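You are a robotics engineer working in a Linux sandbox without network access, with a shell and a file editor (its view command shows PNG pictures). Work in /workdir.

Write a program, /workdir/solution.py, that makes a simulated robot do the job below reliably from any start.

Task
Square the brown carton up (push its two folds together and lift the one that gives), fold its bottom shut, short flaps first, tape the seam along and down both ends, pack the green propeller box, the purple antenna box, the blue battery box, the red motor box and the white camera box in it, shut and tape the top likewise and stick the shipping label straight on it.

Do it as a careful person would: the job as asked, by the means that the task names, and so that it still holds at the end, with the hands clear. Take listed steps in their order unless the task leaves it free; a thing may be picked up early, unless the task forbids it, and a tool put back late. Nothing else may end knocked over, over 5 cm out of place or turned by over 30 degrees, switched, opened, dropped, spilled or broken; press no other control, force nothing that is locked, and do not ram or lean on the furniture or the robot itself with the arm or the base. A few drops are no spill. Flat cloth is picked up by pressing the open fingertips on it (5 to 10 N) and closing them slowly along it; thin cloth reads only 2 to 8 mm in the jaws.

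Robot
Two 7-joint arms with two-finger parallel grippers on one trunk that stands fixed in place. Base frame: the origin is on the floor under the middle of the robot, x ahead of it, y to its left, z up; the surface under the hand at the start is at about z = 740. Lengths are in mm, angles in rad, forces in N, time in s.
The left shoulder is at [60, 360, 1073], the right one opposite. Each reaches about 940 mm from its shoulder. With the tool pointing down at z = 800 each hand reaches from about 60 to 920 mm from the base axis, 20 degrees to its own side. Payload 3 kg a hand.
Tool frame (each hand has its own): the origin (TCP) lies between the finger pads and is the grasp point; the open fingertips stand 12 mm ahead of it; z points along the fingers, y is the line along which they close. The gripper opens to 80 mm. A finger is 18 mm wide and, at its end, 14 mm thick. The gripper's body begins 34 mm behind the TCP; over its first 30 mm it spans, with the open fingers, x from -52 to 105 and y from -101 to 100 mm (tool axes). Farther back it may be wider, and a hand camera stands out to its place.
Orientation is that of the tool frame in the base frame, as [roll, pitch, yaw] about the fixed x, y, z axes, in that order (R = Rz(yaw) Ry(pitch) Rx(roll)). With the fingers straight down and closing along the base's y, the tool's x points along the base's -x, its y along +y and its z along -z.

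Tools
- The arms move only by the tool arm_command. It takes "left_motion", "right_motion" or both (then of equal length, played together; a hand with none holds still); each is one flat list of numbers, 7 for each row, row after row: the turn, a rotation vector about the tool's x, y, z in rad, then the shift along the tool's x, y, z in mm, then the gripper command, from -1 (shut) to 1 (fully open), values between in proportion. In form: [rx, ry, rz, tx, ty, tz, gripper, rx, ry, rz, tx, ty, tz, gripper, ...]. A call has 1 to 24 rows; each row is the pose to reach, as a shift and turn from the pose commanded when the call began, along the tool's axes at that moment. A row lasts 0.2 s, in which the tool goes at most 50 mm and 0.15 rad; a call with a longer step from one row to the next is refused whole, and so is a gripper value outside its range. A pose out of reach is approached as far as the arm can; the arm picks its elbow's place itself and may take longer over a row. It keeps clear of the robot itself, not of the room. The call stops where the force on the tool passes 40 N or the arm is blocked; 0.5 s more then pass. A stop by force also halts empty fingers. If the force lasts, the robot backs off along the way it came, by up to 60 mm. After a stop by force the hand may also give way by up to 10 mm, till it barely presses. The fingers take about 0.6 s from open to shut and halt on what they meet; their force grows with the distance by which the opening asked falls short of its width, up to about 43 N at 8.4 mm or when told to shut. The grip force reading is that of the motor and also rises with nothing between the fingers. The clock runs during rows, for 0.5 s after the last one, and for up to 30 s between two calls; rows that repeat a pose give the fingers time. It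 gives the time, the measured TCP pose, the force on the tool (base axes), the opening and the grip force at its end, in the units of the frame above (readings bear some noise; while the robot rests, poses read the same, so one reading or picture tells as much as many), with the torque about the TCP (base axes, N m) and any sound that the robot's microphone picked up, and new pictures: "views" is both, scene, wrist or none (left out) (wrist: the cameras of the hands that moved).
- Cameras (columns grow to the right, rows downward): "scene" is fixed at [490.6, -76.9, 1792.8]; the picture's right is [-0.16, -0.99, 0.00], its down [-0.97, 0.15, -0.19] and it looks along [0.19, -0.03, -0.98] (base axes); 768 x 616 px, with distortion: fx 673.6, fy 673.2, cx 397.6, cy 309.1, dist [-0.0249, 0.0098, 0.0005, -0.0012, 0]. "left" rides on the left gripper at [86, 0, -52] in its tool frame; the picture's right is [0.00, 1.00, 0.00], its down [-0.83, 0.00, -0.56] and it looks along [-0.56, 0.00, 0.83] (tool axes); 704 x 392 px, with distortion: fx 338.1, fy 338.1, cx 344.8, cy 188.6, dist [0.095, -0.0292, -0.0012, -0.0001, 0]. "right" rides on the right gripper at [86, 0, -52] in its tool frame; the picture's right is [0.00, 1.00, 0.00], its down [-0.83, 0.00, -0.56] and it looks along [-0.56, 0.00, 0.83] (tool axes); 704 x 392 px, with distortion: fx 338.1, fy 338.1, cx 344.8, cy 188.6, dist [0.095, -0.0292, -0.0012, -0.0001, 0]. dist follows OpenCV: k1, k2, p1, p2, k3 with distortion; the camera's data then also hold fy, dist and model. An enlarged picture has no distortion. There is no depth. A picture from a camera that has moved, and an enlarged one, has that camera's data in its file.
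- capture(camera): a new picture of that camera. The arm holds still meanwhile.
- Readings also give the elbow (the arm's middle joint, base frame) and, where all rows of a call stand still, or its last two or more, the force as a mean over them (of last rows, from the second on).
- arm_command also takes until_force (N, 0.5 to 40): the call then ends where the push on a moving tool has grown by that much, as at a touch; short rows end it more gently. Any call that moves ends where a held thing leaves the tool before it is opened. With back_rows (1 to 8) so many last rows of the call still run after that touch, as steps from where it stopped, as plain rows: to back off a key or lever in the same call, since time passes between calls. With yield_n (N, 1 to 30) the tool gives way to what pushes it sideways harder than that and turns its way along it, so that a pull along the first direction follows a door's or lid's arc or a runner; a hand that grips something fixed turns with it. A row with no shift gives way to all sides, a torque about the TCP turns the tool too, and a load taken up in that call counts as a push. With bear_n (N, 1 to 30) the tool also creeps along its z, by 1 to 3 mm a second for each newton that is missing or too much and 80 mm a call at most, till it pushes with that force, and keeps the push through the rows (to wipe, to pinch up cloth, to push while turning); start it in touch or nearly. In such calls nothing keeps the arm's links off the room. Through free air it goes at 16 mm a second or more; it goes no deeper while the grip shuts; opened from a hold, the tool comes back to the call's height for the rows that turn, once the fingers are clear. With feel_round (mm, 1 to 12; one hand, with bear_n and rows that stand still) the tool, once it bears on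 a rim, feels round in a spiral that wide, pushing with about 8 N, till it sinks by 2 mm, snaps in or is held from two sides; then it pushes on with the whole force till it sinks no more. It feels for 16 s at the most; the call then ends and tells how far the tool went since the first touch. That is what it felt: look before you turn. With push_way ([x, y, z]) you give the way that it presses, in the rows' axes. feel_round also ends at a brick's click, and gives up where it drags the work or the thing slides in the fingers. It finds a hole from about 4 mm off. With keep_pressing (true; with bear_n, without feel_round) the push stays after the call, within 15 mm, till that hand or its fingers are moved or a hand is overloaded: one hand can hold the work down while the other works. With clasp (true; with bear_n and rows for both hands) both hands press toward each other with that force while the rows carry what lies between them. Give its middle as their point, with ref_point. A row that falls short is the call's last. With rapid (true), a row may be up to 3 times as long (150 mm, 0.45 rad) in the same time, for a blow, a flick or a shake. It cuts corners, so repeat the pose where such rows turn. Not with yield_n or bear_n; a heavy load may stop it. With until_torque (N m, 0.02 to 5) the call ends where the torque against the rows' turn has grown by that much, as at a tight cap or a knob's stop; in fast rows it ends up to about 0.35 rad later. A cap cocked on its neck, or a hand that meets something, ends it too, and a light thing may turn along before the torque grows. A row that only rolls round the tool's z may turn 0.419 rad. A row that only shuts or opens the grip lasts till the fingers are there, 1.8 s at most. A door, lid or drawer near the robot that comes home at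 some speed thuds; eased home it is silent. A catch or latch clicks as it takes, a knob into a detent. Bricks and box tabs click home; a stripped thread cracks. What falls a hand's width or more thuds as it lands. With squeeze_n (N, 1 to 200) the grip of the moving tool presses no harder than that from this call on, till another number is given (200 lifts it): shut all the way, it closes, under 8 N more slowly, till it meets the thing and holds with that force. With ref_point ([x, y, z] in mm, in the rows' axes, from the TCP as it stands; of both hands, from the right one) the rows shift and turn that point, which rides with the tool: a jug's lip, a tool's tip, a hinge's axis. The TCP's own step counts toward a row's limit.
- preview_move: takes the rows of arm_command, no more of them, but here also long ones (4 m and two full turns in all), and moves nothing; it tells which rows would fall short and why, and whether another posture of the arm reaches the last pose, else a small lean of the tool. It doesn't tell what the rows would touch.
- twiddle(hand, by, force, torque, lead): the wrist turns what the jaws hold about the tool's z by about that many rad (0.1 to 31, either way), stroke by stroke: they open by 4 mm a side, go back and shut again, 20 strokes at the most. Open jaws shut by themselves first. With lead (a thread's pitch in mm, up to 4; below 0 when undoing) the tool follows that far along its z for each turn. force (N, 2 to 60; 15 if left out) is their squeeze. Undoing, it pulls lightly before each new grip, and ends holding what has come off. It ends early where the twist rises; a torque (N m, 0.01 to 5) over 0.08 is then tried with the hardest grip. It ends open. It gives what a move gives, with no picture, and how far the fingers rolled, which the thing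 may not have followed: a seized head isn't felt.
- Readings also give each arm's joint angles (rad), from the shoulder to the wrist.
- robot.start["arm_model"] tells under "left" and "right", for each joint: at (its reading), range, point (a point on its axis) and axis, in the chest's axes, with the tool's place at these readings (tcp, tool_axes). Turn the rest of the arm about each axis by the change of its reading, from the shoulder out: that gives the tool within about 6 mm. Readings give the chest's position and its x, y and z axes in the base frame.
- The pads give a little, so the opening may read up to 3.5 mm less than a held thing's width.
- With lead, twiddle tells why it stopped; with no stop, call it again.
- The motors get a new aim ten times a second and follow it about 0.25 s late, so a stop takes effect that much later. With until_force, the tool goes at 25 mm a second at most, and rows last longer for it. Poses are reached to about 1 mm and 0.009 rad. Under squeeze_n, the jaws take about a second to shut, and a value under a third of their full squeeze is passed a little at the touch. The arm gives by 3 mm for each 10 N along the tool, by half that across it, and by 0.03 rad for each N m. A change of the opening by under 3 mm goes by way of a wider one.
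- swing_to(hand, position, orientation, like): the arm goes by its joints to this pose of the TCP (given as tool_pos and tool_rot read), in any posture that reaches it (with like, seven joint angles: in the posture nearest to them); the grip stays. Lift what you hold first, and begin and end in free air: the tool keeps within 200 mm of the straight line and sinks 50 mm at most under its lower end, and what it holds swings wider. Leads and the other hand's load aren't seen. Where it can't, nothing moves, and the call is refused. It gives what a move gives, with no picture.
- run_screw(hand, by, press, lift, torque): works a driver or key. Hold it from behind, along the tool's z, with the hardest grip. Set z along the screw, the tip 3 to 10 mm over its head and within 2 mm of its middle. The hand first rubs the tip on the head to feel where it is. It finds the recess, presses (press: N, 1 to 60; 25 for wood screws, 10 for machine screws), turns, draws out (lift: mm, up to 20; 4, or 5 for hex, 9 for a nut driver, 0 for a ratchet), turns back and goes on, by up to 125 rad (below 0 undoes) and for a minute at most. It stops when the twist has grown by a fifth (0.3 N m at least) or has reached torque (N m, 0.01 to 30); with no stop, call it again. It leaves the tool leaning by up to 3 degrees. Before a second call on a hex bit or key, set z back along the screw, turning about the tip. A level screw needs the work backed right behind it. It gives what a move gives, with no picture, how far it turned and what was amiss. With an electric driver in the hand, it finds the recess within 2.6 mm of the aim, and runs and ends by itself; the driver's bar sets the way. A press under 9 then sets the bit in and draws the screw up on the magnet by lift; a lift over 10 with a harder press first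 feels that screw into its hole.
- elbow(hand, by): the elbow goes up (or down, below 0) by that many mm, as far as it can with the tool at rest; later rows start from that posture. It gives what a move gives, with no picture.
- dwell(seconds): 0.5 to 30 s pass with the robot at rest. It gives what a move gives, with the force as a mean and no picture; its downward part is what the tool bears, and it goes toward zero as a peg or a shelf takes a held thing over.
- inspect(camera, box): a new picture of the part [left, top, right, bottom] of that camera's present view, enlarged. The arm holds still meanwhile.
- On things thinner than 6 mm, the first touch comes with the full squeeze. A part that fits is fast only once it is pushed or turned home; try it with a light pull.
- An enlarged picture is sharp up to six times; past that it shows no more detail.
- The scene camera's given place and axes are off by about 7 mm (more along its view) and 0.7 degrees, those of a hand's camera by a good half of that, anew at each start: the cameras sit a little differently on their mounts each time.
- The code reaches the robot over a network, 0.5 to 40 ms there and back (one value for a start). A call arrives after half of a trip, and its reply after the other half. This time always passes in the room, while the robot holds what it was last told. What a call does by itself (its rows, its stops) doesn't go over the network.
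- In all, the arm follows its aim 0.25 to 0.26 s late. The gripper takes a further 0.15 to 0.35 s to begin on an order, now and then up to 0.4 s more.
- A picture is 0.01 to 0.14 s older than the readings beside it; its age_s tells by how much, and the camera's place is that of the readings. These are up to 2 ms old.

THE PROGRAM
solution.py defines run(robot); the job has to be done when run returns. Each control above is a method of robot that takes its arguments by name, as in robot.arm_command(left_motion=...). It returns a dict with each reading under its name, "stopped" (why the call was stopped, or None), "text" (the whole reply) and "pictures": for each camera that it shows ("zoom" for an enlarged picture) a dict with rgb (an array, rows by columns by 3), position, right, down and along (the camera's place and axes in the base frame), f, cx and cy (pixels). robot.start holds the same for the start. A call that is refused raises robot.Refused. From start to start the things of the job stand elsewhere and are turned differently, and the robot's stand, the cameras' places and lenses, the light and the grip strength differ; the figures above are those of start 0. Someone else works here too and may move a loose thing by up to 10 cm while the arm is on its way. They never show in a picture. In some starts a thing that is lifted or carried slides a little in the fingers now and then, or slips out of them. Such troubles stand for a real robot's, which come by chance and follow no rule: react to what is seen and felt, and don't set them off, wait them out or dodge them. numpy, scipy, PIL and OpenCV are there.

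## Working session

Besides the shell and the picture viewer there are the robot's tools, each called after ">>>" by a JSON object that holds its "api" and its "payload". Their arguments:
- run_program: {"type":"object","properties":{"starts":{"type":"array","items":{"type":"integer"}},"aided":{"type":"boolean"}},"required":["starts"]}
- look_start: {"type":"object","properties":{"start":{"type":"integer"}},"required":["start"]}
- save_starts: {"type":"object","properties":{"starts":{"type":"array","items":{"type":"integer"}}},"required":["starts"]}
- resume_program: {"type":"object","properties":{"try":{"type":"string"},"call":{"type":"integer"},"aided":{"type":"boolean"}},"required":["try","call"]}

Start 0 reads:
time: 0.0
left_tool_pos: [519.5, 224.1, 1023.9]
left_tool_rot: [-3.141, 0.0, -3.142]
left_contact_force: [0.2, -0.1, -0.6]
left_torque: [-0.02, 0.0, 0.0]
left_opening: 79.9
left_grasp_force: 0.1
left_joint angles: [0.201, -0.147, 0.086, 2.367, 0.016, 0.92, 0.276]
left_elbow: [95.3, 346.8, 1400.3]
right_tool_pos: [558.1, -237.2, 1001.0]
right_tool_rot: [-3.142, 0.0, -3.141]
right_contact_force: [0.6, 0.2, 0.0]
right_torque: [-0.03, 0.01, 0.0]
right_opening: 80.0
right_grasp_force: 0.0
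right_joint angles: [0.168, -0.017, 0.073, 2.283, 0.002, 0.876, 0.239]
right_elbow: [132.8, -340.3, 1390.9]
chest position: [-0.1, -0.1, 1073.1]
chest axes: [[1.0, 0.0004, 0.0], [-0.0004, 1.0, 0.0], [0.0, 0.0, 1.0]]
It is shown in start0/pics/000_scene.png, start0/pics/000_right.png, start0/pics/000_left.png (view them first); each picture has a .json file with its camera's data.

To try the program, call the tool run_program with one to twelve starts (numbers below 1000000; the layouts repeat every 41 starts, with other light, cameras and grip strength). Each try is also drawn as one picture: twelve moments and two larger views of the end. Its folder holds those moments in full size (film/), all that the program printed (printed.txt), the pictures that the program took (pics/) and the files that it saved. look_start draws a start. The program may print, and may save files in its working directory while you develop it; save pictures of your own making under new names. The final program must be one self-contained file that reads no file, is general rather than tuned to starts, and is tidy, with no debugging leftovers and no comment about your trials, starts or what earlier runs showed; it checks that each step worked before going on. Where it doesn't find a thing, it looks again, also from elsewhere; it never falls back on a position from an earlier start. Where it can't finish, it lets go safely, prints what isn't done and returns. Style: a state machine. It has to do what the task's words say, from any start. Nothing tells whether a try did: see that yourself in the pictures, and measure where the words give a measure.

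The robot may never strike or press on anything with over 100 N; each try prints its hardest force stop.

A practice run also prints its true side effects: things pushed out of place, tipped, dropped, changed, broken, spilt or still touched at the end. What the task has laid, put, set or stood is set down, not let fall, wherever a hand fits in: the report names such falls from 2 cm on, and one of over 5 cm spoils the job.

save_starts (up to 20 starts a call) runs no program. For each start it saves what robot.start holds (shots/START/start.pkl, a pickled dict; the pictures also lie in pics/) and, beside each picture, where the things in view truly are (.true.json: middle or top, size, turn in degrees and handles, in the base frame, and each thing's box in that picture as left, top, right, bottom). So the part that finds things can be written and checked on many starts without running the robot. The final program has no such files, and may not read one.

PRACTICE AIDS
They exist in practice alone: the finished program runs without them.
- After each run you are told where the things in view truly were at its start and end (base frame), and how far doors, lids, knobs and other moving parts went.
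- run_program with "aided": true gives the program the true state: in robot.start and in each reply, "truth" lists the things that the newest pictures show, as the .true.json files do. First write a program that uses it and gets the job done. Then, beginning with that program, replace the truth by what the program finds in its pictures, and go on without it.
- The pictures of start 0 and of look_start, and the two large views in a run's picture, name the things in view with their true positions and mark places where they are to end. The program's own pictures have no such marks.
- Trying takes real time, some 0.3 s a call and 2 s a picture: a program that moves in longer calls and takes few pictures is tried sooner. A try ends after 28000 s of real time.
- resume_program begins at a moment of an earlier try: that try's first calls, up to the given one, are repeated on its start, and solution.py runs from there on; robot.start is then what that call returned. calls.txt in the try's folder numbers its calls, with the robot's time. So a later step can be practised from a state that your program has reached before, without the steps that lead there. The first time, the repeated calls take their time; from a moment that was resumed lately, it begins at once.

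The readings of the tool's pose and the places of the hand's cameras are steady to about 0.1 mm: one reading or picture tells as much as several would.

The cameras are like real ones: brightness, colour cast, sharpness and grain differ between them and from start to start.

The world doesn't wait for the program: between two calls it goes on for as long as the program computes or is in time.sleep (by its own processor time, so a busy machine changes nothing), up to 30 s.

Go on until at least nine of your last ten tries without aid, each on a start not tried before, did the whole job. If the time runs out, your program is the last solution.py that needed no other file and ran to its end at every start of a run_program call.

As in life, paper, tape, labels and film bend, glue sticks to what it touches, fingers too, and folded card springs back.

```bash
cd /workdir; ls -laR . | head -50; cat start0/pics/*.json; nproc; free -g; python3 --version
```

```text
.:
total 16
drwxr-xr-x  4 agent agent 4096 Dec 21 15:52 .
drwxr-xr-x 22 root  root  4096 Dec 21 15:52 ..
drwxr-xr-x  2 agent agent 4096 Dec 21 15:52 pics
drwxr-xr-x  3 agent agent 4096 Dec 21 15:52 start0

./pics:
total 8
drwxr-xr-x 2 agent agent 4096 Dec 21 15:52 .
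drwxr-xr-x 4 agent agent 4096 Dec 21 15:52 ..

./start0:
total 12
drwxr-xr-x 3 agent agent 4096 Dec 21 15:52 .
drwxr-xr-x 4 agent agent 4096 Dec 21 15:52 ..
drwxr-xr-x 2 agent agent 4096 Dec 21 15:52 pics

./start0/pics:
total 1308
drwxr-xr-x 2 agent agent   4096 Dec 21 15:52 .
drwxr-xr-x 3 agent agent   4096 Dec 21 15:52 ..
-rw-r--r-- 1 agent agent    272 Jan  1  1970 000_left.json
-rw-r--r-- 1 agent agent 336868 Jan  1  1970 000_left.png
-rw-r--r-- 1 agent agent    273 Jan  1  1970 000_right.json
-rw-r--r-- 1 agent agent 367408 Jan  1  1970 000_right.png
-rw-r--r-- 1 agent agent    275 Jan  1  1970 000_scene.json
-rw-r--r-- 1 agent agent 609122 Jan  1  1970 000_scene.png
{"position": [433.0, 224.5, 1075.8], "right": [0.0015, 1.0, -0.0002], "down": [0.8271, -0.0011, 0.562], "along": [0.5621, -0.0011, -0.8271], "f": 338.1, "cx": 344.8, "cy": 188.6, "fy": 338.1, "dist": [0.095, -0.0292, -0.0012, -0.0001, 0], "model": "radial", "age_s": 0.02}{"position": [471.3, -237.6, 1052.6], "right": [0.0016, 1.0, -0.0002], "down": [0.8272, -0.0012, 0.562], "along": [0.562, -0.0011, -0.8272], "f": 338.1, "cx": 344.8, "cy": 188.6, "fy": 338.1, "dist": [0.095, -0.0292, -0.0012, -0.0001, 0], "model": "radial", "age_s": 0.014}{"position": [490.6, -76.9, 1792.8], "right": [-0.1552, -0.9879, 0.0], "down": [-0.969, 0.1522, -0.1945], "along": [0.1922, -0.0302, -0.9809], "f": 673.6, "cx": 397.6, "cy": 309.1, "fy": 673.2, "dist": [-0.0249, 0.0098, 0.0005, -0.0012, 0], "model": "radial", "age_s": 0.082}2
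               total        used        free      shared  buff/cache   available
Mem:               3           0           3           0           0           3
Swap:              0           0           0
Python 3.13.15
```

View /workdir/start0/pics/000_scene.png

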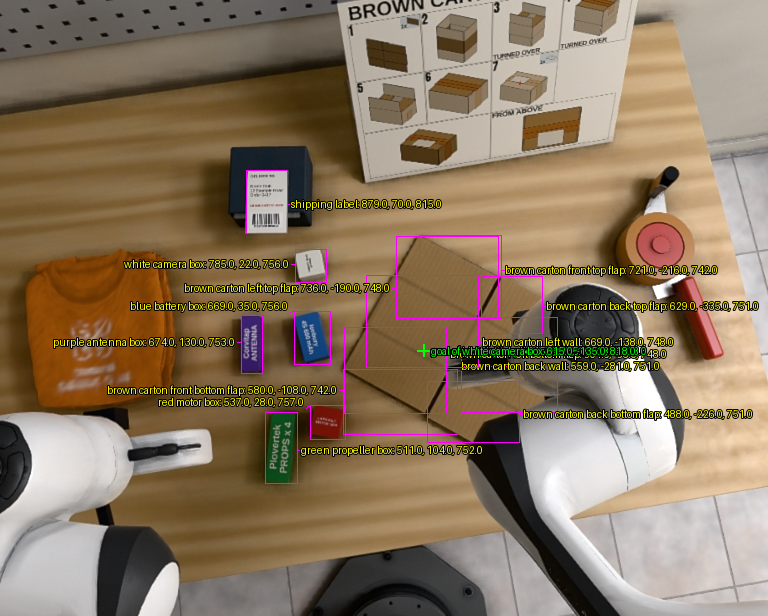

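View /workdir/start0/pics/000_right.png

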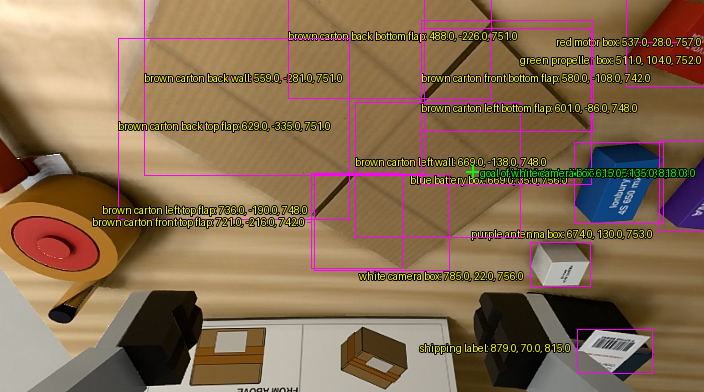

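View /workdir/start0/pics/000_left.png

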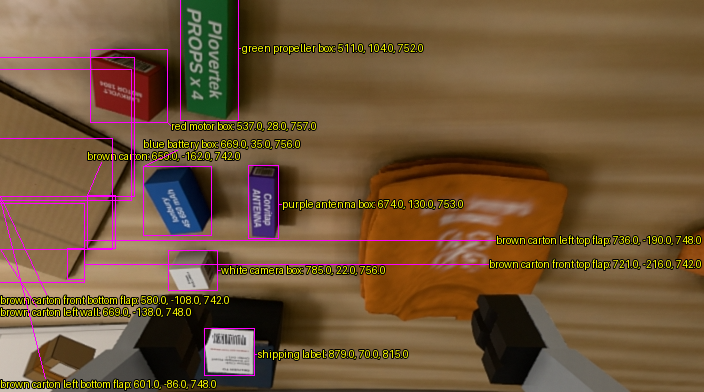

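>>> {"api": "save_starts", "payload": {"starts": [0,1,2,3,4,5,6,7,8,9,10,11,12,13,14,15,16,17,18,19]}}

```text
shots/0: start.pkl, pics/000_scene.true.json, pics/000_right.true.json, pics/000_left.true.json
shots/1: start.pkl, pics/000_scene.true.json, pics/000_right.true.json, pics/000_left.true.json
shots/2: start.pkl, pics/000_scene.true.json, pics/000_right.true.json, pics/000_left.true.json
shots/3: start.pkl, pics/000_scene.true.json, pics/000_right.true.json, pics/000_left.true.json
shots/4: start.pkl, pics/000_scene.true.json, pics/000_right.true.json, pics/000_left.true.json
shots/5: start.pkl, pics/000_scene.true.json, pics/000_right.true.json, pics/000_left.true.json
shots/6: start.pkl, pics/000_scene.true.json, pics/000_right.true.json, pics/000_left.true.json
shots/7: start.pkl, pics/000_scene.true.json, pics/000_right.true.json, pics/000_left.true.json
shots/8: start.pkl, pics/000_scene.true.json, pics/000_right.true.json, pics/000_left.true.json
shots/9: start.pkl, pics/000_scene.true.json, pics/000_right.true.json, pics/000_left.true.json
shots/10: start.pkl, pics/000_scene.true.json, pics/000_right.true.json, pics/000_left.true.json
shots/11: start.pkl, pics/000_scene.true.json, pics/000_right.true.json, pics/000_left.true.json
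shots/12: start.pkl, pics/000_scene.true.json, pics/000_right.true.json, pics/000_left.true.json
shots/13: start.pkl, pics/000_scene.true.json, pics/000_right.true.json, pics/000_left.true.json
shots/14: start.pkl, pics/000_scene.true.json, pics/000_right.true.json, pics/000_left.true.json
shots/15: start.pkl, pics/000_scene.true.json, pics/000_right.true.json, pics/000_left.true.json
shots/16: start.pkl, pics/000_scene.true.json, pics/000_right.true.json, pics/000_left.true.json
shots/17: start.pkl, pics/000_scene.true.json, pics/000_right.true.json, pics/000_left.true.json
shots/18: start.pkl, pics/000_scene.true.json, pics/000_right.true.json, pics/000_left.true.json
shots/19: start.pkl, pics/000_scene.true.json, pics/000_right.true.json, pics/000_left.true.json
```

>>> {"api": "look_start", "payload": {"start": 1}}

```text
time: 0.0
left_tool_pos: [556.9, 102.8, 1064.5]
left_tool_rot: [-3.142, 0.0, -3.14]
left_contact_force: [0.4, -0.1, 0.5]
left_torque: [0.01, -0.01, -0.04]
left_opening: 79.8
left_grasp_force: 0.1
left_joint angles: [0.37, 0.042, 0.108, 2.033, -0.005, 1.065, 0.483]
left_elbow: [145.2, 317.7, 1385.9]
right_tool_pos: [441.2, -350.0, 1005.7]
right_tool_rot: [3.141, 0.0, 3.141]
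right_contact_force: [0.3, -0.4, 0.6]
right_torque: [0.0, 0.02, 0.03]
right_opening: 80.0
right_grasp_force: 0.1
right_joint angles: [-0.009, -0.424, 0.035, 2.688, 0.019, 0.876, 0.01]
right_elbow: [4.5, -358.0, 1394.2]
chest position: [-0.0, -0.0, 1073.0]
chest axes: [[1.0, 0.0004, 0.0], [-0.0004, 1.0, 0.0], [0.0, 0.0, 1.0]]
pictures: runs/002_start1/pics/000_scene.png, runs/002_start1/pics/000_right.png, runs/002_start1/pics/000_left.png
```

```bash
cd /workdir; cat shots/0/pics/000_scene.true.json; echo; python3 -c "
import pickle
s=pickle.load(open('shots/0/start.pkl','rb'))
for k,v in s.items():
    if k=='pictures':
        for c,p in v.items():
            print(c,{a:(b if a!='rgb' else b.shape) for a,b in p.items()})
    else: print(k,v)
"
```

```text
{"time_s": 0.0, "things": [{"name": "brown carton", "centre": [650.0, -162.0, 742.0], "size": [210.0, 101.0, 4.0], "yaw": -128.0, "tilt": 0, "foot_top_z": [740.0, 743.0]}, {"name": "green propeller box", "centre": [511.0, 104.0, 752.0], "size": [36.0, 104.0, 24.0], "yaw": -103.0, "tilt": 0, "foot_top_z": [740.0, 764.0], "box": [265, 412, 297, 483]}, {"name": "brown carton inside", "top": [615.0, -135.0, 818.0], "size": [198.0, 138.0], "yaw": -128.0}, {"name": "purple antenna box", "centre": [674.0, 130.0, 753.0], "size": [28.0, 88.0, 26.0], "yaw": -96.0, "tilt": 0, "foot_top_z": [740.0, 766.0], "box": [241, 315, 262, 373]}, {"name": "blue battery box", "centre": [669.0, 35.0, 756.0], "size": [38.0, 72.0, 32.0], "yaw": 96.0, "tilt": 0, "foot_top_z": [740.0, 772.0], "box": [294, 311, 330, 364]}, {"name": "red motor box", "centre": [537.0, 28.0, 757.0], "size": [44.0, 44.0, 34.0], "yaw": -108.0, "tilt": 0, "foot_top_z": [740.0, 774.0], "box": [310, 405, 345, 439]}, {"name": "white camera box", "centre": [785.0, 22.0,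 756.0], "size": [40.0, 40.0, 32.0], "yaw": -177.0, "tilt": 0, "foot_top_z": [740.0, 772.0], "box": [295, 249, 326, 282]}, {"name": "shipping label", "centre": [879.0, 70.0, 815.0], "size": [62.0, 100.0, 0.0], "yaw": -98.0, "tilt": 0, "foot_top_z": [814.0, 816.0], "box": [246, 170, 287, 233]}, {"name": "brown carton back wall", "centre": [559.0, -281.0, 751.0], "moves": "turns", "axis": [-0.79, 0.61, 0.0], "pivot": [494.0, -364.0, 749.0], "now": 178.0, "shut_open": [90.0, 0.0], "box": [461, 317, 557, 412]}, {"name": "brown carton back bottom flap", "centre": [488.0, -226.0, 751.0], "handles": [[444.0, -235.0, 751.0]], "moves": "turns", "axis": [-0.61, -0.79, 0.0], "pivot": [519.0, -250.0, 751.0], "now": 0.0, "shut_open": [90.0, 0.0], "box": [427, 381, 519, 442]}, {"name": "brown carton back top flap", "centre": [629.0, -335.0, 751.0], "handles": [[652.0, -353.0, 751.0]], "moves": "turns", "axis": [0.61, 0.79, 0.0], "pivot": [599.0, -312.0, 751.0], "now": 0.0, "shut_open": [90.0, 0.0], "box": [481, 276, 542, 333]}, {"name": "brown carton front bottom flap", "centre": [580.0, -108.0, 742.0], "handles": [[577.0, -63.0, 742.0]], "moves": "turns", "axis": [0.61, 0.79, 0.0], "pivot": [610.0, -131.0, 742.0], "now": 0.0, "shut_open": [90.0, 0.0], "box": [343, 369, 457, 434]}, {"name": "brown carton left wall", "centre": [669.0, -138.0, 748.0], "moves": "turns", "axis": [-0.79, 0.61, 0.0], "pivot": [623.0, -198.0, 749.0], "now": 2.0, "shut_open": [90.0, 0.0], "box": [366, 275, 478, 367]}, {"name": "brown carton left bottom flap", "centre": [601.0, -86.0, 748.0], "handles": [[563.0, -87.0, 749.0]], "moves": "turns", "axis": [-0.61, -0.79, 0.03], "pivot": [632.0, -110.0, 748.0], "now": 0.0, "shut_open": [90.0, 0.0], "box": [344, 327, 446, 413]}, {"name": "brown carton front top flap",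 "centre": [721.0, -216.0, 742.0], "handles": [[744.0, -234.0, 742.0]], "moves": "turns", "axis": [-0.61, -0.79, 0.0], "pivot": [690.0, -193.0, 742.0], "now": 0.0, "shut_open": [90.0, 0.0], "box": [419, 235, 501, 318]}, {"name": "brown carton left top flap", "centre": [736.0, -190.0, 748.0], "handles": [[759.0, -208.0, 748.0]], "moves": "turns", "axis": [0.61, 0.79, -0.03], "pivot": [706.0, -167.0, 748.0], "now": 0.0, "shut_open": [90.0, 0.0], "box": [396, 236, 498, 318]}]}
stopped None
text time: 0.0
left_tool_pos: [519.5, 224.1, 1023.9]
left_tool_rot: [-3.141, 0.0, -3.142]
left_contact_force: [0.2, -0.1, -0.6]
left_torque: [-0.02, 0.0, 0.0]
left_opening: 79.9
left_grasp_force: 0.1
left_joint angles: [0.201, -0.147, 0.086, 2.367, 0.016, 0.92, 0.276]
left_elbow: [95.3, 346.8, 1400.3]
right_tool_pos: [558.1, -237.2, 1001.0]
right_tool_rot: [-3.142, 0.0, -3.141]
right_contact_force: [0.6, 0.2, 0.0]
right_torque: [-0.03, 0.01, 0.0]
right_opening: 80.0
right_grasp_force: 0.0
right_joint angles: [0.168, -0.017, 0.073, 2.283, 0.002, 0.876, 0.239]
right_elbow: [132.8, -340.3, 1390.9]
chest position: [-0.1, -0.1, 1073.1]
chest axes: [[1.0, 0.0004, 0.0], [-0.0004, 1.0, 0.0], [0.0, 0.0, 1.0]]
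time 0.0
left_tool_pos [519.5, 224.1, 1023.9]
left_tool_rot [-3.141, 0.0, -3.142]
left_contact_force [0.2, -0.1, -0.6]
left_torque [-0.02, 0.0, 0.0]
left_opening 79.9
left_grasp_force 0.1
left_joint angles [0.201, -0.147, 0.086, 2.367, 0.016, 0.92, 0.276]
left_elbow [95.3, 346.8, 1400.3]
right_tool_pos [558.1, -237.2, 1001.0]
right_tool_rot [-3.142, 0.0, -3.141]
right_contact_force [0.6, 0.2, 0.0]
right_torque [-0.03, 0.01, 0.0]
right_opening 80.0
right_grasp_force 0.0
right_joint angles [0.168, -0.017, 0.073, 2.283, 0.002, 0.876, 0.239]
right_elbow [132.8, -340.3, 1390.9]
chest position [-0.1, -0.1, 1073.1]
chest axes [[1.0, 0.0004, 0.0], [-0.0004, 1.0, 0.0], [0.0, 0.0, 1.0]]
scene {'position': array([ 490.6,  -76.9, 1792.8]), 'right': array([-0.1552, -0.9879,  0.    ]), 'down': array([-0.969 ,  0.1522, -0.1945]), 'along': array([ 0.1922, -0.0302, -0.9809]), 'f': 673.6, 'cx': 397.6, 'cy': 309.1, 'fy': 673.2, 'dist': array([-0.0249,  0.0098,  0.0005, -0.0012,  0.    ]), 'model': 'radial', 'age_s': 0.082, 'rgb': (616, 768, 3)}
right {'position': array([ 471.3, -237.6, 1052.6]), 'right': array([ 1.6e-03,  1.0e+00, -2.0e-04]), 'down': array([ 0.8272, -0.0012,  0.562 ]), 'along': array([ 0.562 , -0.0011, -0.8272]), 'f': 338.1, 'cx': 344.8, 'cy': 188.6, 'fy': 338.1, 'dist': array([ 0.095 , -0.0292, -0.0012, -0.0001,  0.    ]), 'model': 'radial', 'age_s': 0.014, 'rgb': (392, 704, 3)}
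left {'position': array([ 433. ,  224.5, 1075.8]), 'right': array([ 1.5e-03,  1.0e+00, -2.0e-04]), 'down': array([ 0.8271, -0.0011,  0.562 ]), 'along': array([ 0.5621, -0.0011, -0.8271]), 'f': 338.1, 'cx': 344.8, 'cy': 188.6, 'fy': 338.1, 'dist': array([ 0.095 , -0.0292, -0.0012, -0.0001,  0.    ]), 'model': 'radial', 'age_s': 0.02, 'rgb': (392, 704, 3)}
arm_model {'left': {'at': [0.20001, -0.14608, 0.08622, 2.36649, 0.01588, 0.92066, 0.27611], 'range': [[-2.86234, 2.86234], [-1.72788, 1.72788], [-2.86234, 2.86234], [0.10472, 3.03687], [-2.86234, 2.86234], [-0.57596, 3.12414], [-3.64774, 2.07694]], 'point': [[60.0, 360.0, 0.0], [60.0, 360.0, 0.0], [14.9, 369.1, 312.6], [93.2, 346.0, 324.6], [435.0, 247.9, 157.8], [435.0, 247.9, 157.8], [519.7, 223.9, 50.8]], 'axis': [[0.0, 0.0, -1.0], [0.1987, 0.9801, 0.0], [0.1426, -0.0289, -0.9894], [0.2815, 0.9595, 0.0125], [-0.7659, 0.2168, 0.6054], [0.2723, 0.9622, 0.0], [0.0, 0.0, 1.0]], 'slides': [False, False, False, False, False, False, False], 'tcp': [519.7, 223.9, -49.2], 'tool_axes': [[-1.0, -0.0003, 0.0], [-0.0003, 1.0, 0.0], [0.0, 0.0, -1.0]]}, 'right': {'at': [0.16808, -0.0178, 0.07295, 2.28307, 0.00157, 0.87633, 0.23946], 'range': [[-2.86234, 2.86234], [-1.72788, 1.72788], [-2.86234, 2.86234], [0.10472, 3.03687], [-2.86234, 2.86234], [-0.57596, 3.12414], [-3.64774, 2.07694]], 'point': [[60.0, -360.0, 0.0], [60.0, -360.0, 0.0], [54.4, -360.9, 315.9], [134.5, -341.3, 317.4], [472.4, -258.5, 135.1], [472.4, -258.5, 135.1], [557.9, -237.6, 28.1]], 'axis': [[0.0, 0.0, 1.0], [-0.1673, 0.9859, 0.0], [-0.0176, -0.003, 0.9998], [-0.2387, 0.9711, -0.0013], [0.7464, 0.1826, -0.64], [-0.2376, 0.9714, 0.0], [0.0001, 0.0, -1.0]], 'slides': [False, False, False, False, False, False, False], 'tcp': [557.9, -237.6, -71.9], 'tool_axes': [[-1.0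, -0.0004, -0.0001], [-0.0004, 1.0, 0.0], [0.0001, 0.0, -1.0]]}}
```

View /workdir/runs/002_start1/pics/000_scene.png

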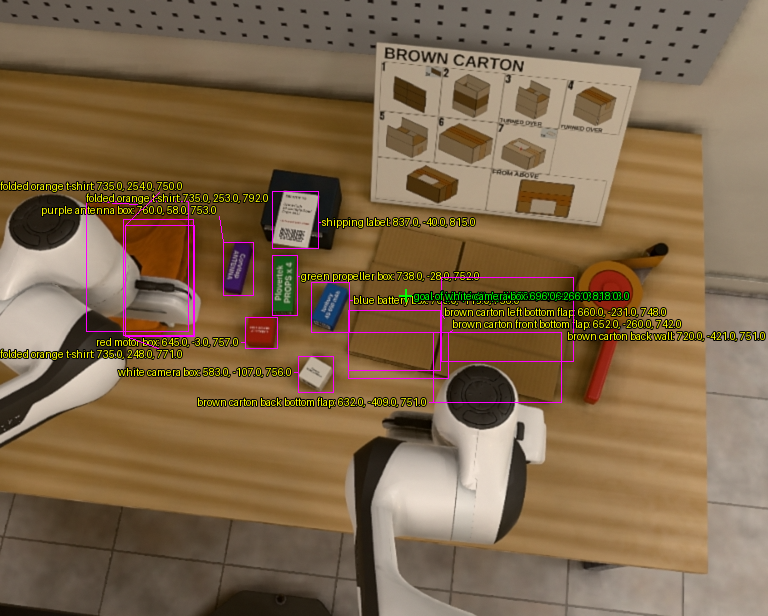

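>>> {"api": "save_starts", "payload": {"starts": [20,21,22,23,24,25,26,27,28,29,30,31,32,33,34,35,36,37,38,39]}}

```text
shots/20: start.pkl, pics/000_scene.true.json, pics/000_right.true.json, pics/000_left.true.json
shots/21: start.pkl, pics/000_scene.true.json, pics/000_right.true.json, pics/000_left.true.json
shots/22: start.pkl, pics/000_scene.true.json, pics/000_right.true.json, pics/000_left.true.json
shots/23: start.pkl, pics/000_scene.true.json, pics/000_right.true.json, pics/000_left.true.json
shots/24: start.pkl, pics/000_scene.true.json, pics/000_right.true.json, pics/000_left.true.json
shots/25: start.pkl, pics/000_scene.true.json, pics/000_right.true.json, pics/000_left.true.json
shots/26: start.pkl, pics/000_scene.true.json, pics/000_right.true.json, pics/000_left.true.json
shots/27: start.pkl, pics/000_scene.true.json, pics/000_right.true.json, pics/000_left.true.json
shots/28: start.pkl, pics/000_scene.true.json, pics/000_right.true.json, pics/000_left.true.json
shots/29: start.pkl, pics/000_scene.true.json, pics/000_right.true.json, pics/000_left.true.json
shots/30: start.pkl, pics/000_scene.true.json, pics/000_right.true.json, pics/000_left.true.json
shots/31: start.pkl, pics/000_scene.true.json, pics/000_right.true.json, pics/000_left.true.json
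shots/32: start.pkl, pics/000_scene.true.json, pics/000_right.true.json, pics/000_left.true.json
shots/33: start.pkl, pics/000_scene.true.json, pics/000_right.true.json, pics/000_left.true.json
shots/34: start.pkl, pics/000_scene.true.json, pics/000_right.true.json, pics/000_left.true.json
shots/35: start.pkl, pics/000_scene.true.json, pics/000_right.true.json, pics/000_left.true.json
shots/36: start.pkl, pics/000_scene.true.json, pics/000_right.true.json, pics/000_left.true.json
shots/37: start.pkl, pics/000_scene.true.json, pics/000_right.true.json, pics/000_left.true.json
shots/38: start.pkl, pics/000_scene.true.json, pics/000_right.true.json, pics/000_left.true.json
shots/39: start.pkl, pics/000_scene.true.json, pics/000_right.true.json, pics/000_left.true.json
```

>>> {"api": "save_starts", "payload": {"starts": [40]}}

```text
shots/40: start.pkl, pics/000_scene.true.json, pics/000_right.true.json, pics/000_left.true.json
```

```bash
cd /workdir; mkdir -p dev; cat > dev/tab.py <<'E'
import json,pickle,glob,numpy as np
for i in range(40):
    T={}
    for c in ['left','right','scene']:
        for t in json.load(open(f'shots/{i}/pics/000_{c}.true.json'))['things']:
            T.setdefault(t['name'],t)
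    s=pickle.load(open(f'shots/{i}/start.pkl','rb'))
    print('==',i,np.round(s['pictures']['scene']['position']),s['pictures']['scene']['f'],s['chest position'])
    for n,t in T.items():
        if 'flap' in n or 'wall' in n: continue
        print('   ',n,t.get('centre',t.get('top')),t.get('size'),t.get('yaw'),t.get('foot_top_z'))
E
python3 dev/tab.py | head -150; cat > dev/mont.py <<'E'
import pickle,numpy as np,cv2
for k in range(5):
    ims=[]
    for i in range(k*6,k*6+6):
        s=pickle.load(open(f'shots/{i}/start.pkl','rb'))
        im=s['pictures']['scene']['rgb'].copy()
        cv2.putText(im,str(i),(10,40),0,1.2,(255,0,0),2)
        ims.append(im)
    m=np.vstack([np.hstack(ims[:3]),np.hstack(ims[3:])])
    cv2.imwrite(f'dev/m{k}.png',cv2.resize(m[...,::-1],None,fx=.85,fy=.85,interpolation=cv2.INTER_AREA))
E
python3 dev/mont.py
```

```text
== 0 [ 491.  -77. 1793.] 673.6 [-0.1, -0.1, 1073.1]
    brown carton [650.0, -162.0, 742.0] [210.0, 101.0, 4.0] -128.0 [740.0, 743.0]
    green propeller box [511.0, 104.0, 752.0] [36.0, 104.0, 24.0] -103.0 [740.0, 764.0]
    brown carton inside [615.0, -135.0, 818.0] [198.0, 138.0] -128.0 None
    purple antenna box [674.0, 130.0, 753.0] [28.0, 88.0, 26.0] -96.0 [740.0, 766.0]
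    blue battery box [669.0, 35.0, 756.0] [38.0, 72.0, 32.0] 96.0 [740.0, 772.0]
    red motor box [537.0, 28.0, 757.0] [44.0, 44.0, 34.0] -108.0 [740.0, 774.0]
    white camera box [785.0, 22.0, 756.0] [40.0, 40.0, 32.0] -177.0 [740.0, 772.0]
    shipping label [879.0, 70.0, 815.0] [62.0, 100.0, 0.0] -98.0 [814.0, 816.0]
== 1 [ 242. -303. 2080.] 814.5 [-0.0, -0.0, 1073.0]
    brown carton [740.0, -272.0, 742.0] [210.0, 101.0, 4.0] -98.0 [740.0, 743.0]
    green propeller box [738.0, -28.0, 752.0] [36.0, 104.0, 24.0] -83.0 [740.0, 764.0]
    brown carton inside [696.0, -266.0, 818.0] [198.0, 138.0] -98.0 None
    purple antenna box [760.0, 58.0, 753.0] [28.0, 88.0, 26.0] 87.0 [740.0, 766.0]
    blue battery box [705.0, -115.0, 756.0] [38.0, 72.0, 32.0] -105.0 [740.0, 772.0]
    red motor box [645.0, -3.0, 757.0] [44.0, 44.0, 34.0] 93.0 [740.0, 774.0]
    white camera box [583.0, -107.0, 756.0] [40.0, 40.0, 32.0] -114.0 [740.0, 772.0]
    shipping label [837.0, -40.0, 815.0] [62.0, 100.0, 0.0] -93.0 [814.0, 816.0]
    folded orange t-shirt [735.0, 253.0, 792.0] [215.0, 244.0, 21.0] -90.0 [780.0, 804.0]
== 2 [ 199.  188. 2066.] 743.9 [0.1, 0.1, 1073.0]
    brown carton [524.0, -166.0, 742.0] [210.0, 101.0, 4.0] -117.0 [740.0, 743.0]
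    green propeller box [529.0, 105.0, 752.0] [36.0, 104.0, 24.0] -103.0 [740.0, 764.0]
    brown carton inside [485.0, -146.0, 818.0] [198.0, 138.0] -117.0 None
    purple antenna box [655.0, 175.0, 753.0] [28.0, 88.0, 26.0] 75.0 [740.0, 766.0]
    blue battery box [669.0, -17.0, 756.0] [38.0, 72.0, 32.0] 168.0 [740.0, 772.0]
    red motor box [644.0, 85.0, 757.0] [44.0, 44.0, 34.0] -74.0 [740.0, 774.0]
    white camera box [483.0, 177.0, 756.0] [40.0, 40.0, 32.0] 177.0 [740.0, 772.0]
    shipping label [748.0, 70.0, 815.0] [62.0, 100.0, 0.0] -90.0 [814.0, 816.0]
    folded orange t-shirt [635.0, 353.0, 792.0] [215.0, 244.0, 21.0] -90.0 [780.0, 804.0]
== 3 [ 313.   92. 1772.] 588.4 [-0.2, 0.1, 1073.0]
    brown carton [554.0, -208.0, 742.0] [210.0, 101.0, 4.0] -163.0 [740.0, 743.0]
    green propeller box [689.0, -13.0, 752.0] [36.0, 104.0, 24.0] -123.0 [740.0, 764.0]
    brown carton inside [541.0, -166.0, 818.0] [198.0, 138.0] -163.0 None
    purple antenna box [620.0, 94.0, 753.0] [28.0, 88.0, 26.0] -82.0 [740.0, 766.0]
    blue battery box [452.0, -12.0, 756.0] [38.0, 72.0, 32.0] 142.0 [740.0, 772.0]
    red motor box [441.0, 89.0, 757.0] [44.0, 44.0, 34.0] 71.0 [740.0, 774.0]
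    white camera box [520.0, 91.0, 756.0] [40.0, 40.0, 32.0] 57.0 [740.0, 772.0]
    shipping label [804.0, 6.0, 815.0] [62.0, 100.0, 0.0] -77.0 [814.0, 816.0]
    folded orange t-shirt [635.0, 303.0, 792.0] [215.0, 244.0, 21.0] -90.0 [780.0, 804.0]
== 4 [ 126.  164. 2037.] 814.5 [0.0, -0.0, 1073.1]
    brown carton [631.0, -83.0, 742.0] [210.0, 101.0, 4.0] -95.0 [740.0, 743.0]
    green propeller box [441.0, 260.0, 752.0] [36.0, 104.0, 24.0] 121.0 [740.0, 764.0]
    brown carton inside [586.0, -79.0, 818.0] [198.0, 138.0] -95.0 None
    purple antenna box [665.0, 211.0, 753.0] [28.0, 88.0, 26.0] -140.0 [740.0, 766.0]
    blue battery box [544.0, 102.0, 756.0] [38.0, 72.0, 32.0] -52.0 [740.0, 772.0]
    red motor box [449.0, 84.0, 757.0] [44.0, 44.0, 34.0] -40.0 [740.0, 774.0]
    white camera box [554.0, 205.0, 756.0] [40.0, 40.0, 32.0] 20.0 [740.0, 772.0]
    shipping label [774.0, 178.0, 815.0] [62.0, 100.0, 0.0] -71.0 [814.0, 816.0]
    folded orange t-shirt [635.0, 453.0, 792.0] [215.0, 244.0, 21.0] -90.0 [780.0, 804.0]
    red tape gun [608.0, -436.0, 769.0] [307.0, 125.0, 58.0] 11.0 [740.0, 798.0]
== 5 [ 514. -207. 1744.] 611.4 [-0.1, 0.3, 1072.9]
    brown carton [700.0, -110.0, 742.0] [210.0, 101.0, 4.0] -91.0 [740.0, 743.0]
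    green propeller box [795.0, 134.0, 752.0] [36.0, 104.0, 24.0] -75.0 [740.0, 764.0]
    brown carton inside [656.0, -109.0, 818.0] [198.0, 138.0] -91.0 None
    purple antenna box [669.0, 179.0, 753.0] [28.0, 88.0, 26.0] -159.0 [740.0, 766.0]
    blue battery box [626.0, 76.0, 756.0] [38.0, 72.0, 32.0] 52.0 [740.0, 772.0]
    red motor box [595.0, 190.0, 757.0] [44.0, 44.0, 34.0] -119.0 [740.0, 774.0]
    white camera box [764.0, 53.0, 756.0] [40.0, 40.0, 32.0] 95.0 [740.0, 772.0]
    shipping label [927.0, 133.0, 815.0] [62.0, 100.0, 0.0] -55.0 [814.0, 816.0]
    red tape gun [722.0, -464.0, 769.0] [307.0, 125.0, 58.0] -4.0 [740.0, 798.0]
== 6 [ 492.  -12. 1799.] 555.6 [-0.0, 0.1, 1073.1]
    green propeller box [786.0, -232.0, 752.0] [36.0, 104.0, 24.0] 6.0 [740.0, 764.0]
    brown carton inside [598.0, -229.0, 818.0] [198.0, 138.0] 176.0 None
    purple antenna box [767.0, 82.0, 753.0] [28.0, 88.0, 26.0] 96.0 [740.0, 766.0]
    blue battery box [721.0, -19.0, 756.0] [38.0, 72.0, 32.0] -106.0 [740.0, 772.0]
    red motor box [544.0, -91.0, 757.0] [44.0, 44.0, 34.0] 87.0 [740.0, 774.0]
    white camera box [615.0, 46.0, 756.0] [40.0, 40.0, 32.0] -76.0 [740.0, 772.0]
    shipping label [854.0, -23.0, 815.0] [62.0, 100.0, 0.0] -91.0 [814.0, 816.0]
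    folded orange t-shirt [735.0, 253.0, 792.0] [215.0, 244.0, 21.0] -90.0 [780.0, 804.0]
== 7 [ 304.  -62. 1738.] 660.6 [-0.0, -0.0, 1073.0]
    brown carton [640.0, -178.0, 742.0] [210.0, 101.0, 4.0] -64.0 [740.0, 743.0]
    green propeller box [668.0, 95.0, 752.0] [36.0, 104.0, 24.0] -103.0 [740.0, 764.0]
    brown carton inside [600.0, -198.0, 818.0] [198.0, 138.0] -64.0 None
    purple antenna box [592.0, 2.0, 753.0] [28.0, 88.0, 26.0] -171.0 [740.0, 766.0]
    blue battery box [745.0, 3.0, 756.0] [38.0, 72.0, 32.0] 24.0 [740.0, 772.0]
    red motor box [721.0, 168.0, 757.0] [44.0, 44.0, 34.0] -92.0 [740.0, 774.0]
    white camera box [544.0, 145.0, 756.0] [40.0, 40.0, 32.0] -69.0 [740.0, 772.0]
    shipping label [879.0, 62.0, 815.0] [62.0, 100.0, 0.0] -87.0 [814.0, 816.0]
    folded orange t-shirt [735.0, 353.0, 792.0] [215.0, 244.0, 21.0] -90.0 [780.0, 804.0]
== 8 [ 314.   37. 1730.] 550.9 [-0.0, 0.2, 1072.9]
    green propeller box [651.0, -9.0, 752.0] [36.0, 104.0, 24.0] 68.0 [740.0, 764.0]
    brown carton inside [539.0, -151.0, 818.0] [198.0, 138.0] -179.0 None
    purple antenna box [594.0, 162.0, 753.0] [28.0, 88.0, 26.0] 94.0 [740.0, 766.0]
    blue battery box [531.0, 5.0, 756.0] [38.0, 72.0, 32.0] -15.0 [740.0, 772.0]
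    red motor box [428.0, -16.0, 757.0] [44.0, 44.0, 34.0] 173.0 [740.0, 774.0]
    white camera box [485.0, 111.0, 756.0] [40.0, 40.0, 32.0] -164.0 [740.0, 772.0]
    shipping label [767.0, 87.0, 815.0] [62.0, 100.0, 0.0] -95.0 [814.0, 816.0]
    folded orange t-shirt [635.0, 353.0, 792.0] [215.0, 244.0, 21.0] -90.0 [780.0, 804.0]
== 9 [ 440.   73. 1797.] 579.6 [-0.2, -0.2, 1072.9]
    brown carton [713.0, -180.0, 742.0] [210.0, 101.0, 4.0] -83.0 [740.0, 743.0]
    green propeller box [527.0, -60.0, 752.0] [36.0, 104.0, 24.0] 106.0 [740.0, 764.0]
    brown carton inside [669.0, -185.0, 818.0] [198.0, 138.0] -83.0 None
    purple antenna box [641.0, 121.0, 753.0] [28.0, 88.0, 26.0] -100.0 [740.0, 766.0]
    blue battery box [685.0, -21.0, 756.0] [38.0, 72.0, 32.0] -94.0 [740.0, 772.0]
    red motor box [622.0, 43.0, 757.0] [44.0, 44.0, 34.0] -76.0 [740.0, 774.0]
    white camera box [540.0, 78.0, 756.0] [40.0, 40.0, 32.0] -10.0 [740.0, 772.0]
    shipping label [801.0, 53.0, 815.0] [62.0, 100.0, 0.0] -88.0 [814.0, 816.0]
    folded orange t-shirt [685.0, 303.0, 792.0] [215.0, 244.0, 21.0] -90.0 [780.0, 804.0]
    label feeder [834.0, 54.0, 777.0] [120.0, 118.0, 75.0] -88.0 [740.0, 815.0]
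== 10 [ 299. -876. 1760.] 814.5 [0.1, 0.0, 1073.0]
    brown carton [606.0, -146.0, 742.0] [210.0, 101.0, 4.0] -83.0 [740.0, 743.0]
    green propeller box [439.0, 158.0, 752.0] [36.0, 104.0, 24.0] -68.0 [740.0, 764.0]
    brown carton inside [562.0, -151.0, 818.0] [198.0, 138.0] -83.0 None
    purple antenna box [574.0, 217.0, 753.0] [28.0, 88.0, 26.0] 83.0 [740.0, 766.0]
    blue battery box [684.0, 34.0, 756.0] [38.0, 72.0, 32.0] 32.0 [740.0, 772.0]
    red motor box [686.0, 132.0, 757.0] [44.0, 44.0, 34.0] 99.0 [740.0, 774.0]
    white camera box [535.0, 108.0, 756.0] [40.0, 40.0, 32.0] 104.0 [740.0, 772.0]
    shipping label [799.0, 154.0, 815.0] [62.0, 100.0, 0.0] -75.0 [814.0, 816.0]
    folded orange t-shirt [685.0, 403.0, 792.0] [215.0, 244.0, 21.0] -90.0 [780.0, 804.0]
    label feeder [831.0, 163.0, 777.0] [120.0, 118.0, 75.0] -75.0 [740.0, 815.0]
== 11 [ 439. -125. 1753.] 722.9 [-0.1, 0.2, 1072.8]
    brown carton [633.0, -281.0, 742.0] [210.0, 101.0, 4.0] -74.0 [740.0, 743.0]
    green propeller box [687.0, 57.0, 752.0] [36.0, 104.0, 24.0] -88.0 [740.0, 764.0]
    brown carton inside [590.0, -293.0, 818.0] [198.0, 138.0] -74.0 None
    purple antenna box [577.0, 123.0, 753.0] [28.0, 88.0, 26.0] -112.0 [740.0, 766.0]
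    blue battery box [693.0, 126.0, 756.0] [38.0, 72.0, 32.0] 83.0 [740.0, 772.0]
    red motor box [579.0, 49.0, 757.0] [44.0, 44.0, 34.0] 178.0 [740.0, 774.0]
    white camera box [640.0, -106.0, 756.0] [40.0, 40.0, 32.0] -146.0 [740.0, 772.0]
    shipping label [805.0, 27.0, 815.0] [62.0, 100.0, 0.0] -64.0 [814.0, 816.0]
    folded orange t-shirt [685.0, 303.0, 792.0] [215.0, 244.0, 21.0] -90.0 [780.0, 804.0]
    label feeder [834.0, 42.0, 777.0] [120.0, 118.0, 75.0] -64.0 [740.0, 815.0]
== 12 [ 296.    6. 1749.] 568.9 [-0.0, -0.0, 1073.0]
    brown carton [770.0, -202.0, 742.0] [210.0, 101.0, 4.0] -93.0 [740.0, 743.0]
    green propeller box [754.0, 2.0, 752.0] [36.0, 104.0, 24.0] -86.0 [740.0, 764.0]
    brown carton inside [725.0, -200.0, 818.0] [198.0, 138.0] -93.0 None
    purple antenna box [502.0, -27.0, 753.0] [28.0, 88.0, 26.0] -13.0 [740.0, 766.0]
    blue battery box [567.0, 115.0, 756.0] [38.0, 72.0, 32.0] 83.0 [740.0, 772.0]
    red motor box [744.0, 128.0, 757.0] [44.0, 44.0, 34.0] 155.0 [740.0, 774.0]
    white camera box [642.0, 25.0, 756.0] [40.0, 40.0, 32.0] 75.0 [740.0, 772.0]
    shipping label [886.0, 39.0, 815.0] [62.0, 100.0, 0.0] -116.0 [814.0, 816.0]
    folded orange t-shirt [735.0, 303.0, 792.0] [215.0, 244.0, 21.0] -90.0 [780.0, 804.0]
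== 13 [ 429.   93. 1737.] 541.9 [-0.1, -0.1, 1072.9]
    brown carton [712.0, -145.0, 742.0] [210.0, 101.0, 4.0] -67.0 [740.0, 743.0]
    green propeller box [745.0, 116.0, 752.0] [36.0, 104.0, 24.0] -95.0 [740.0, 764.0]
    brown carton inside [671.0, -162.0, 818.0] [198.0, 138.0] -67.0 None
    purple antenna box [771.0, 205.0, 753.0] [28.0, 88.0, 26.0] 68.0 [740.0, 766.0]
    blue battery box [780.0, 41.0, 756.0] [38.0, 72.0, 32.0] -103.0 [740.0, 772.0]
    red motor box [603.0, 18.0, 757.0] [44.0, 44.0, 34.0] 117.0 [740.0, 774.0]
    white camera box [597.0, 192.0, 756.0] [40.0, 40.0, 32.0] 72.0 [740.0, 772.0]
    shipping label [915.0, 174.0, 815.0] [62.0, 100.0, 0.0] -82.0 [814.0, 816.0]
    folded orange t-shirt [785.0, 403.0, 792.0] [215.0, 244.0, 21.0] -90.0 [780.0, 804.0]
== 14 [ 371.   -4. 1715.] 603.7 [0.1, 0.1, 1073.2]
    brown carton [568.0, -263.0, 742.0] [210.0, 101.0, 4.0] -139.0 [740.0, 743.0]
    green propeller box [635.0, 88.0, 752.0] [36.0, 104.0, 24.0] -80.0 [740.0, 764.0]
    brown carton inside [539.0, -230.0, 818.0] [198.0, 138.0] -139.0 None
    purple antenna box [524.0, 56.0, 753.0] [28.0, 88.0, 26.0] -32.0 [740.0, 766.0]
    blue battery box [707.0, -23.0, 756.0] [38.0, 72.0, 32.0] -68.0 [740.0, 772.0]
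    red motor box [609.0, -57.0, 757.0] [44.0, 44.0, 34.0] -15.0 [740.0, 774.0]
    white camera box [521.0, -37.0, 756.0] [40.0, 40.0, 32.0] -23.0 [740.0, 772.0]
    shipping label [824.0, 91.0, 815.0] [62.0, 100.0, 0.0] -104.0 [814.0, 816.0]Traceback (most recent call last):
  File "/workdir/dev/tab.py", line 11, in <module>
    print('   ',n,t.get('centre',t.get('top')),t.get('size'),t.get('yaw'),t.get('foot_top_z'))
    ~~~~~^^^^^^^^^^^^^^^^^^^^^^^^^^^^^^^^^^^^^^^^^^^^^^^^^^^^^^^^^^^^^^^^^^^^^^^^^^^^^^^^^^^^^
BrokenPipeError: [Errno 32] Broken pipe
```

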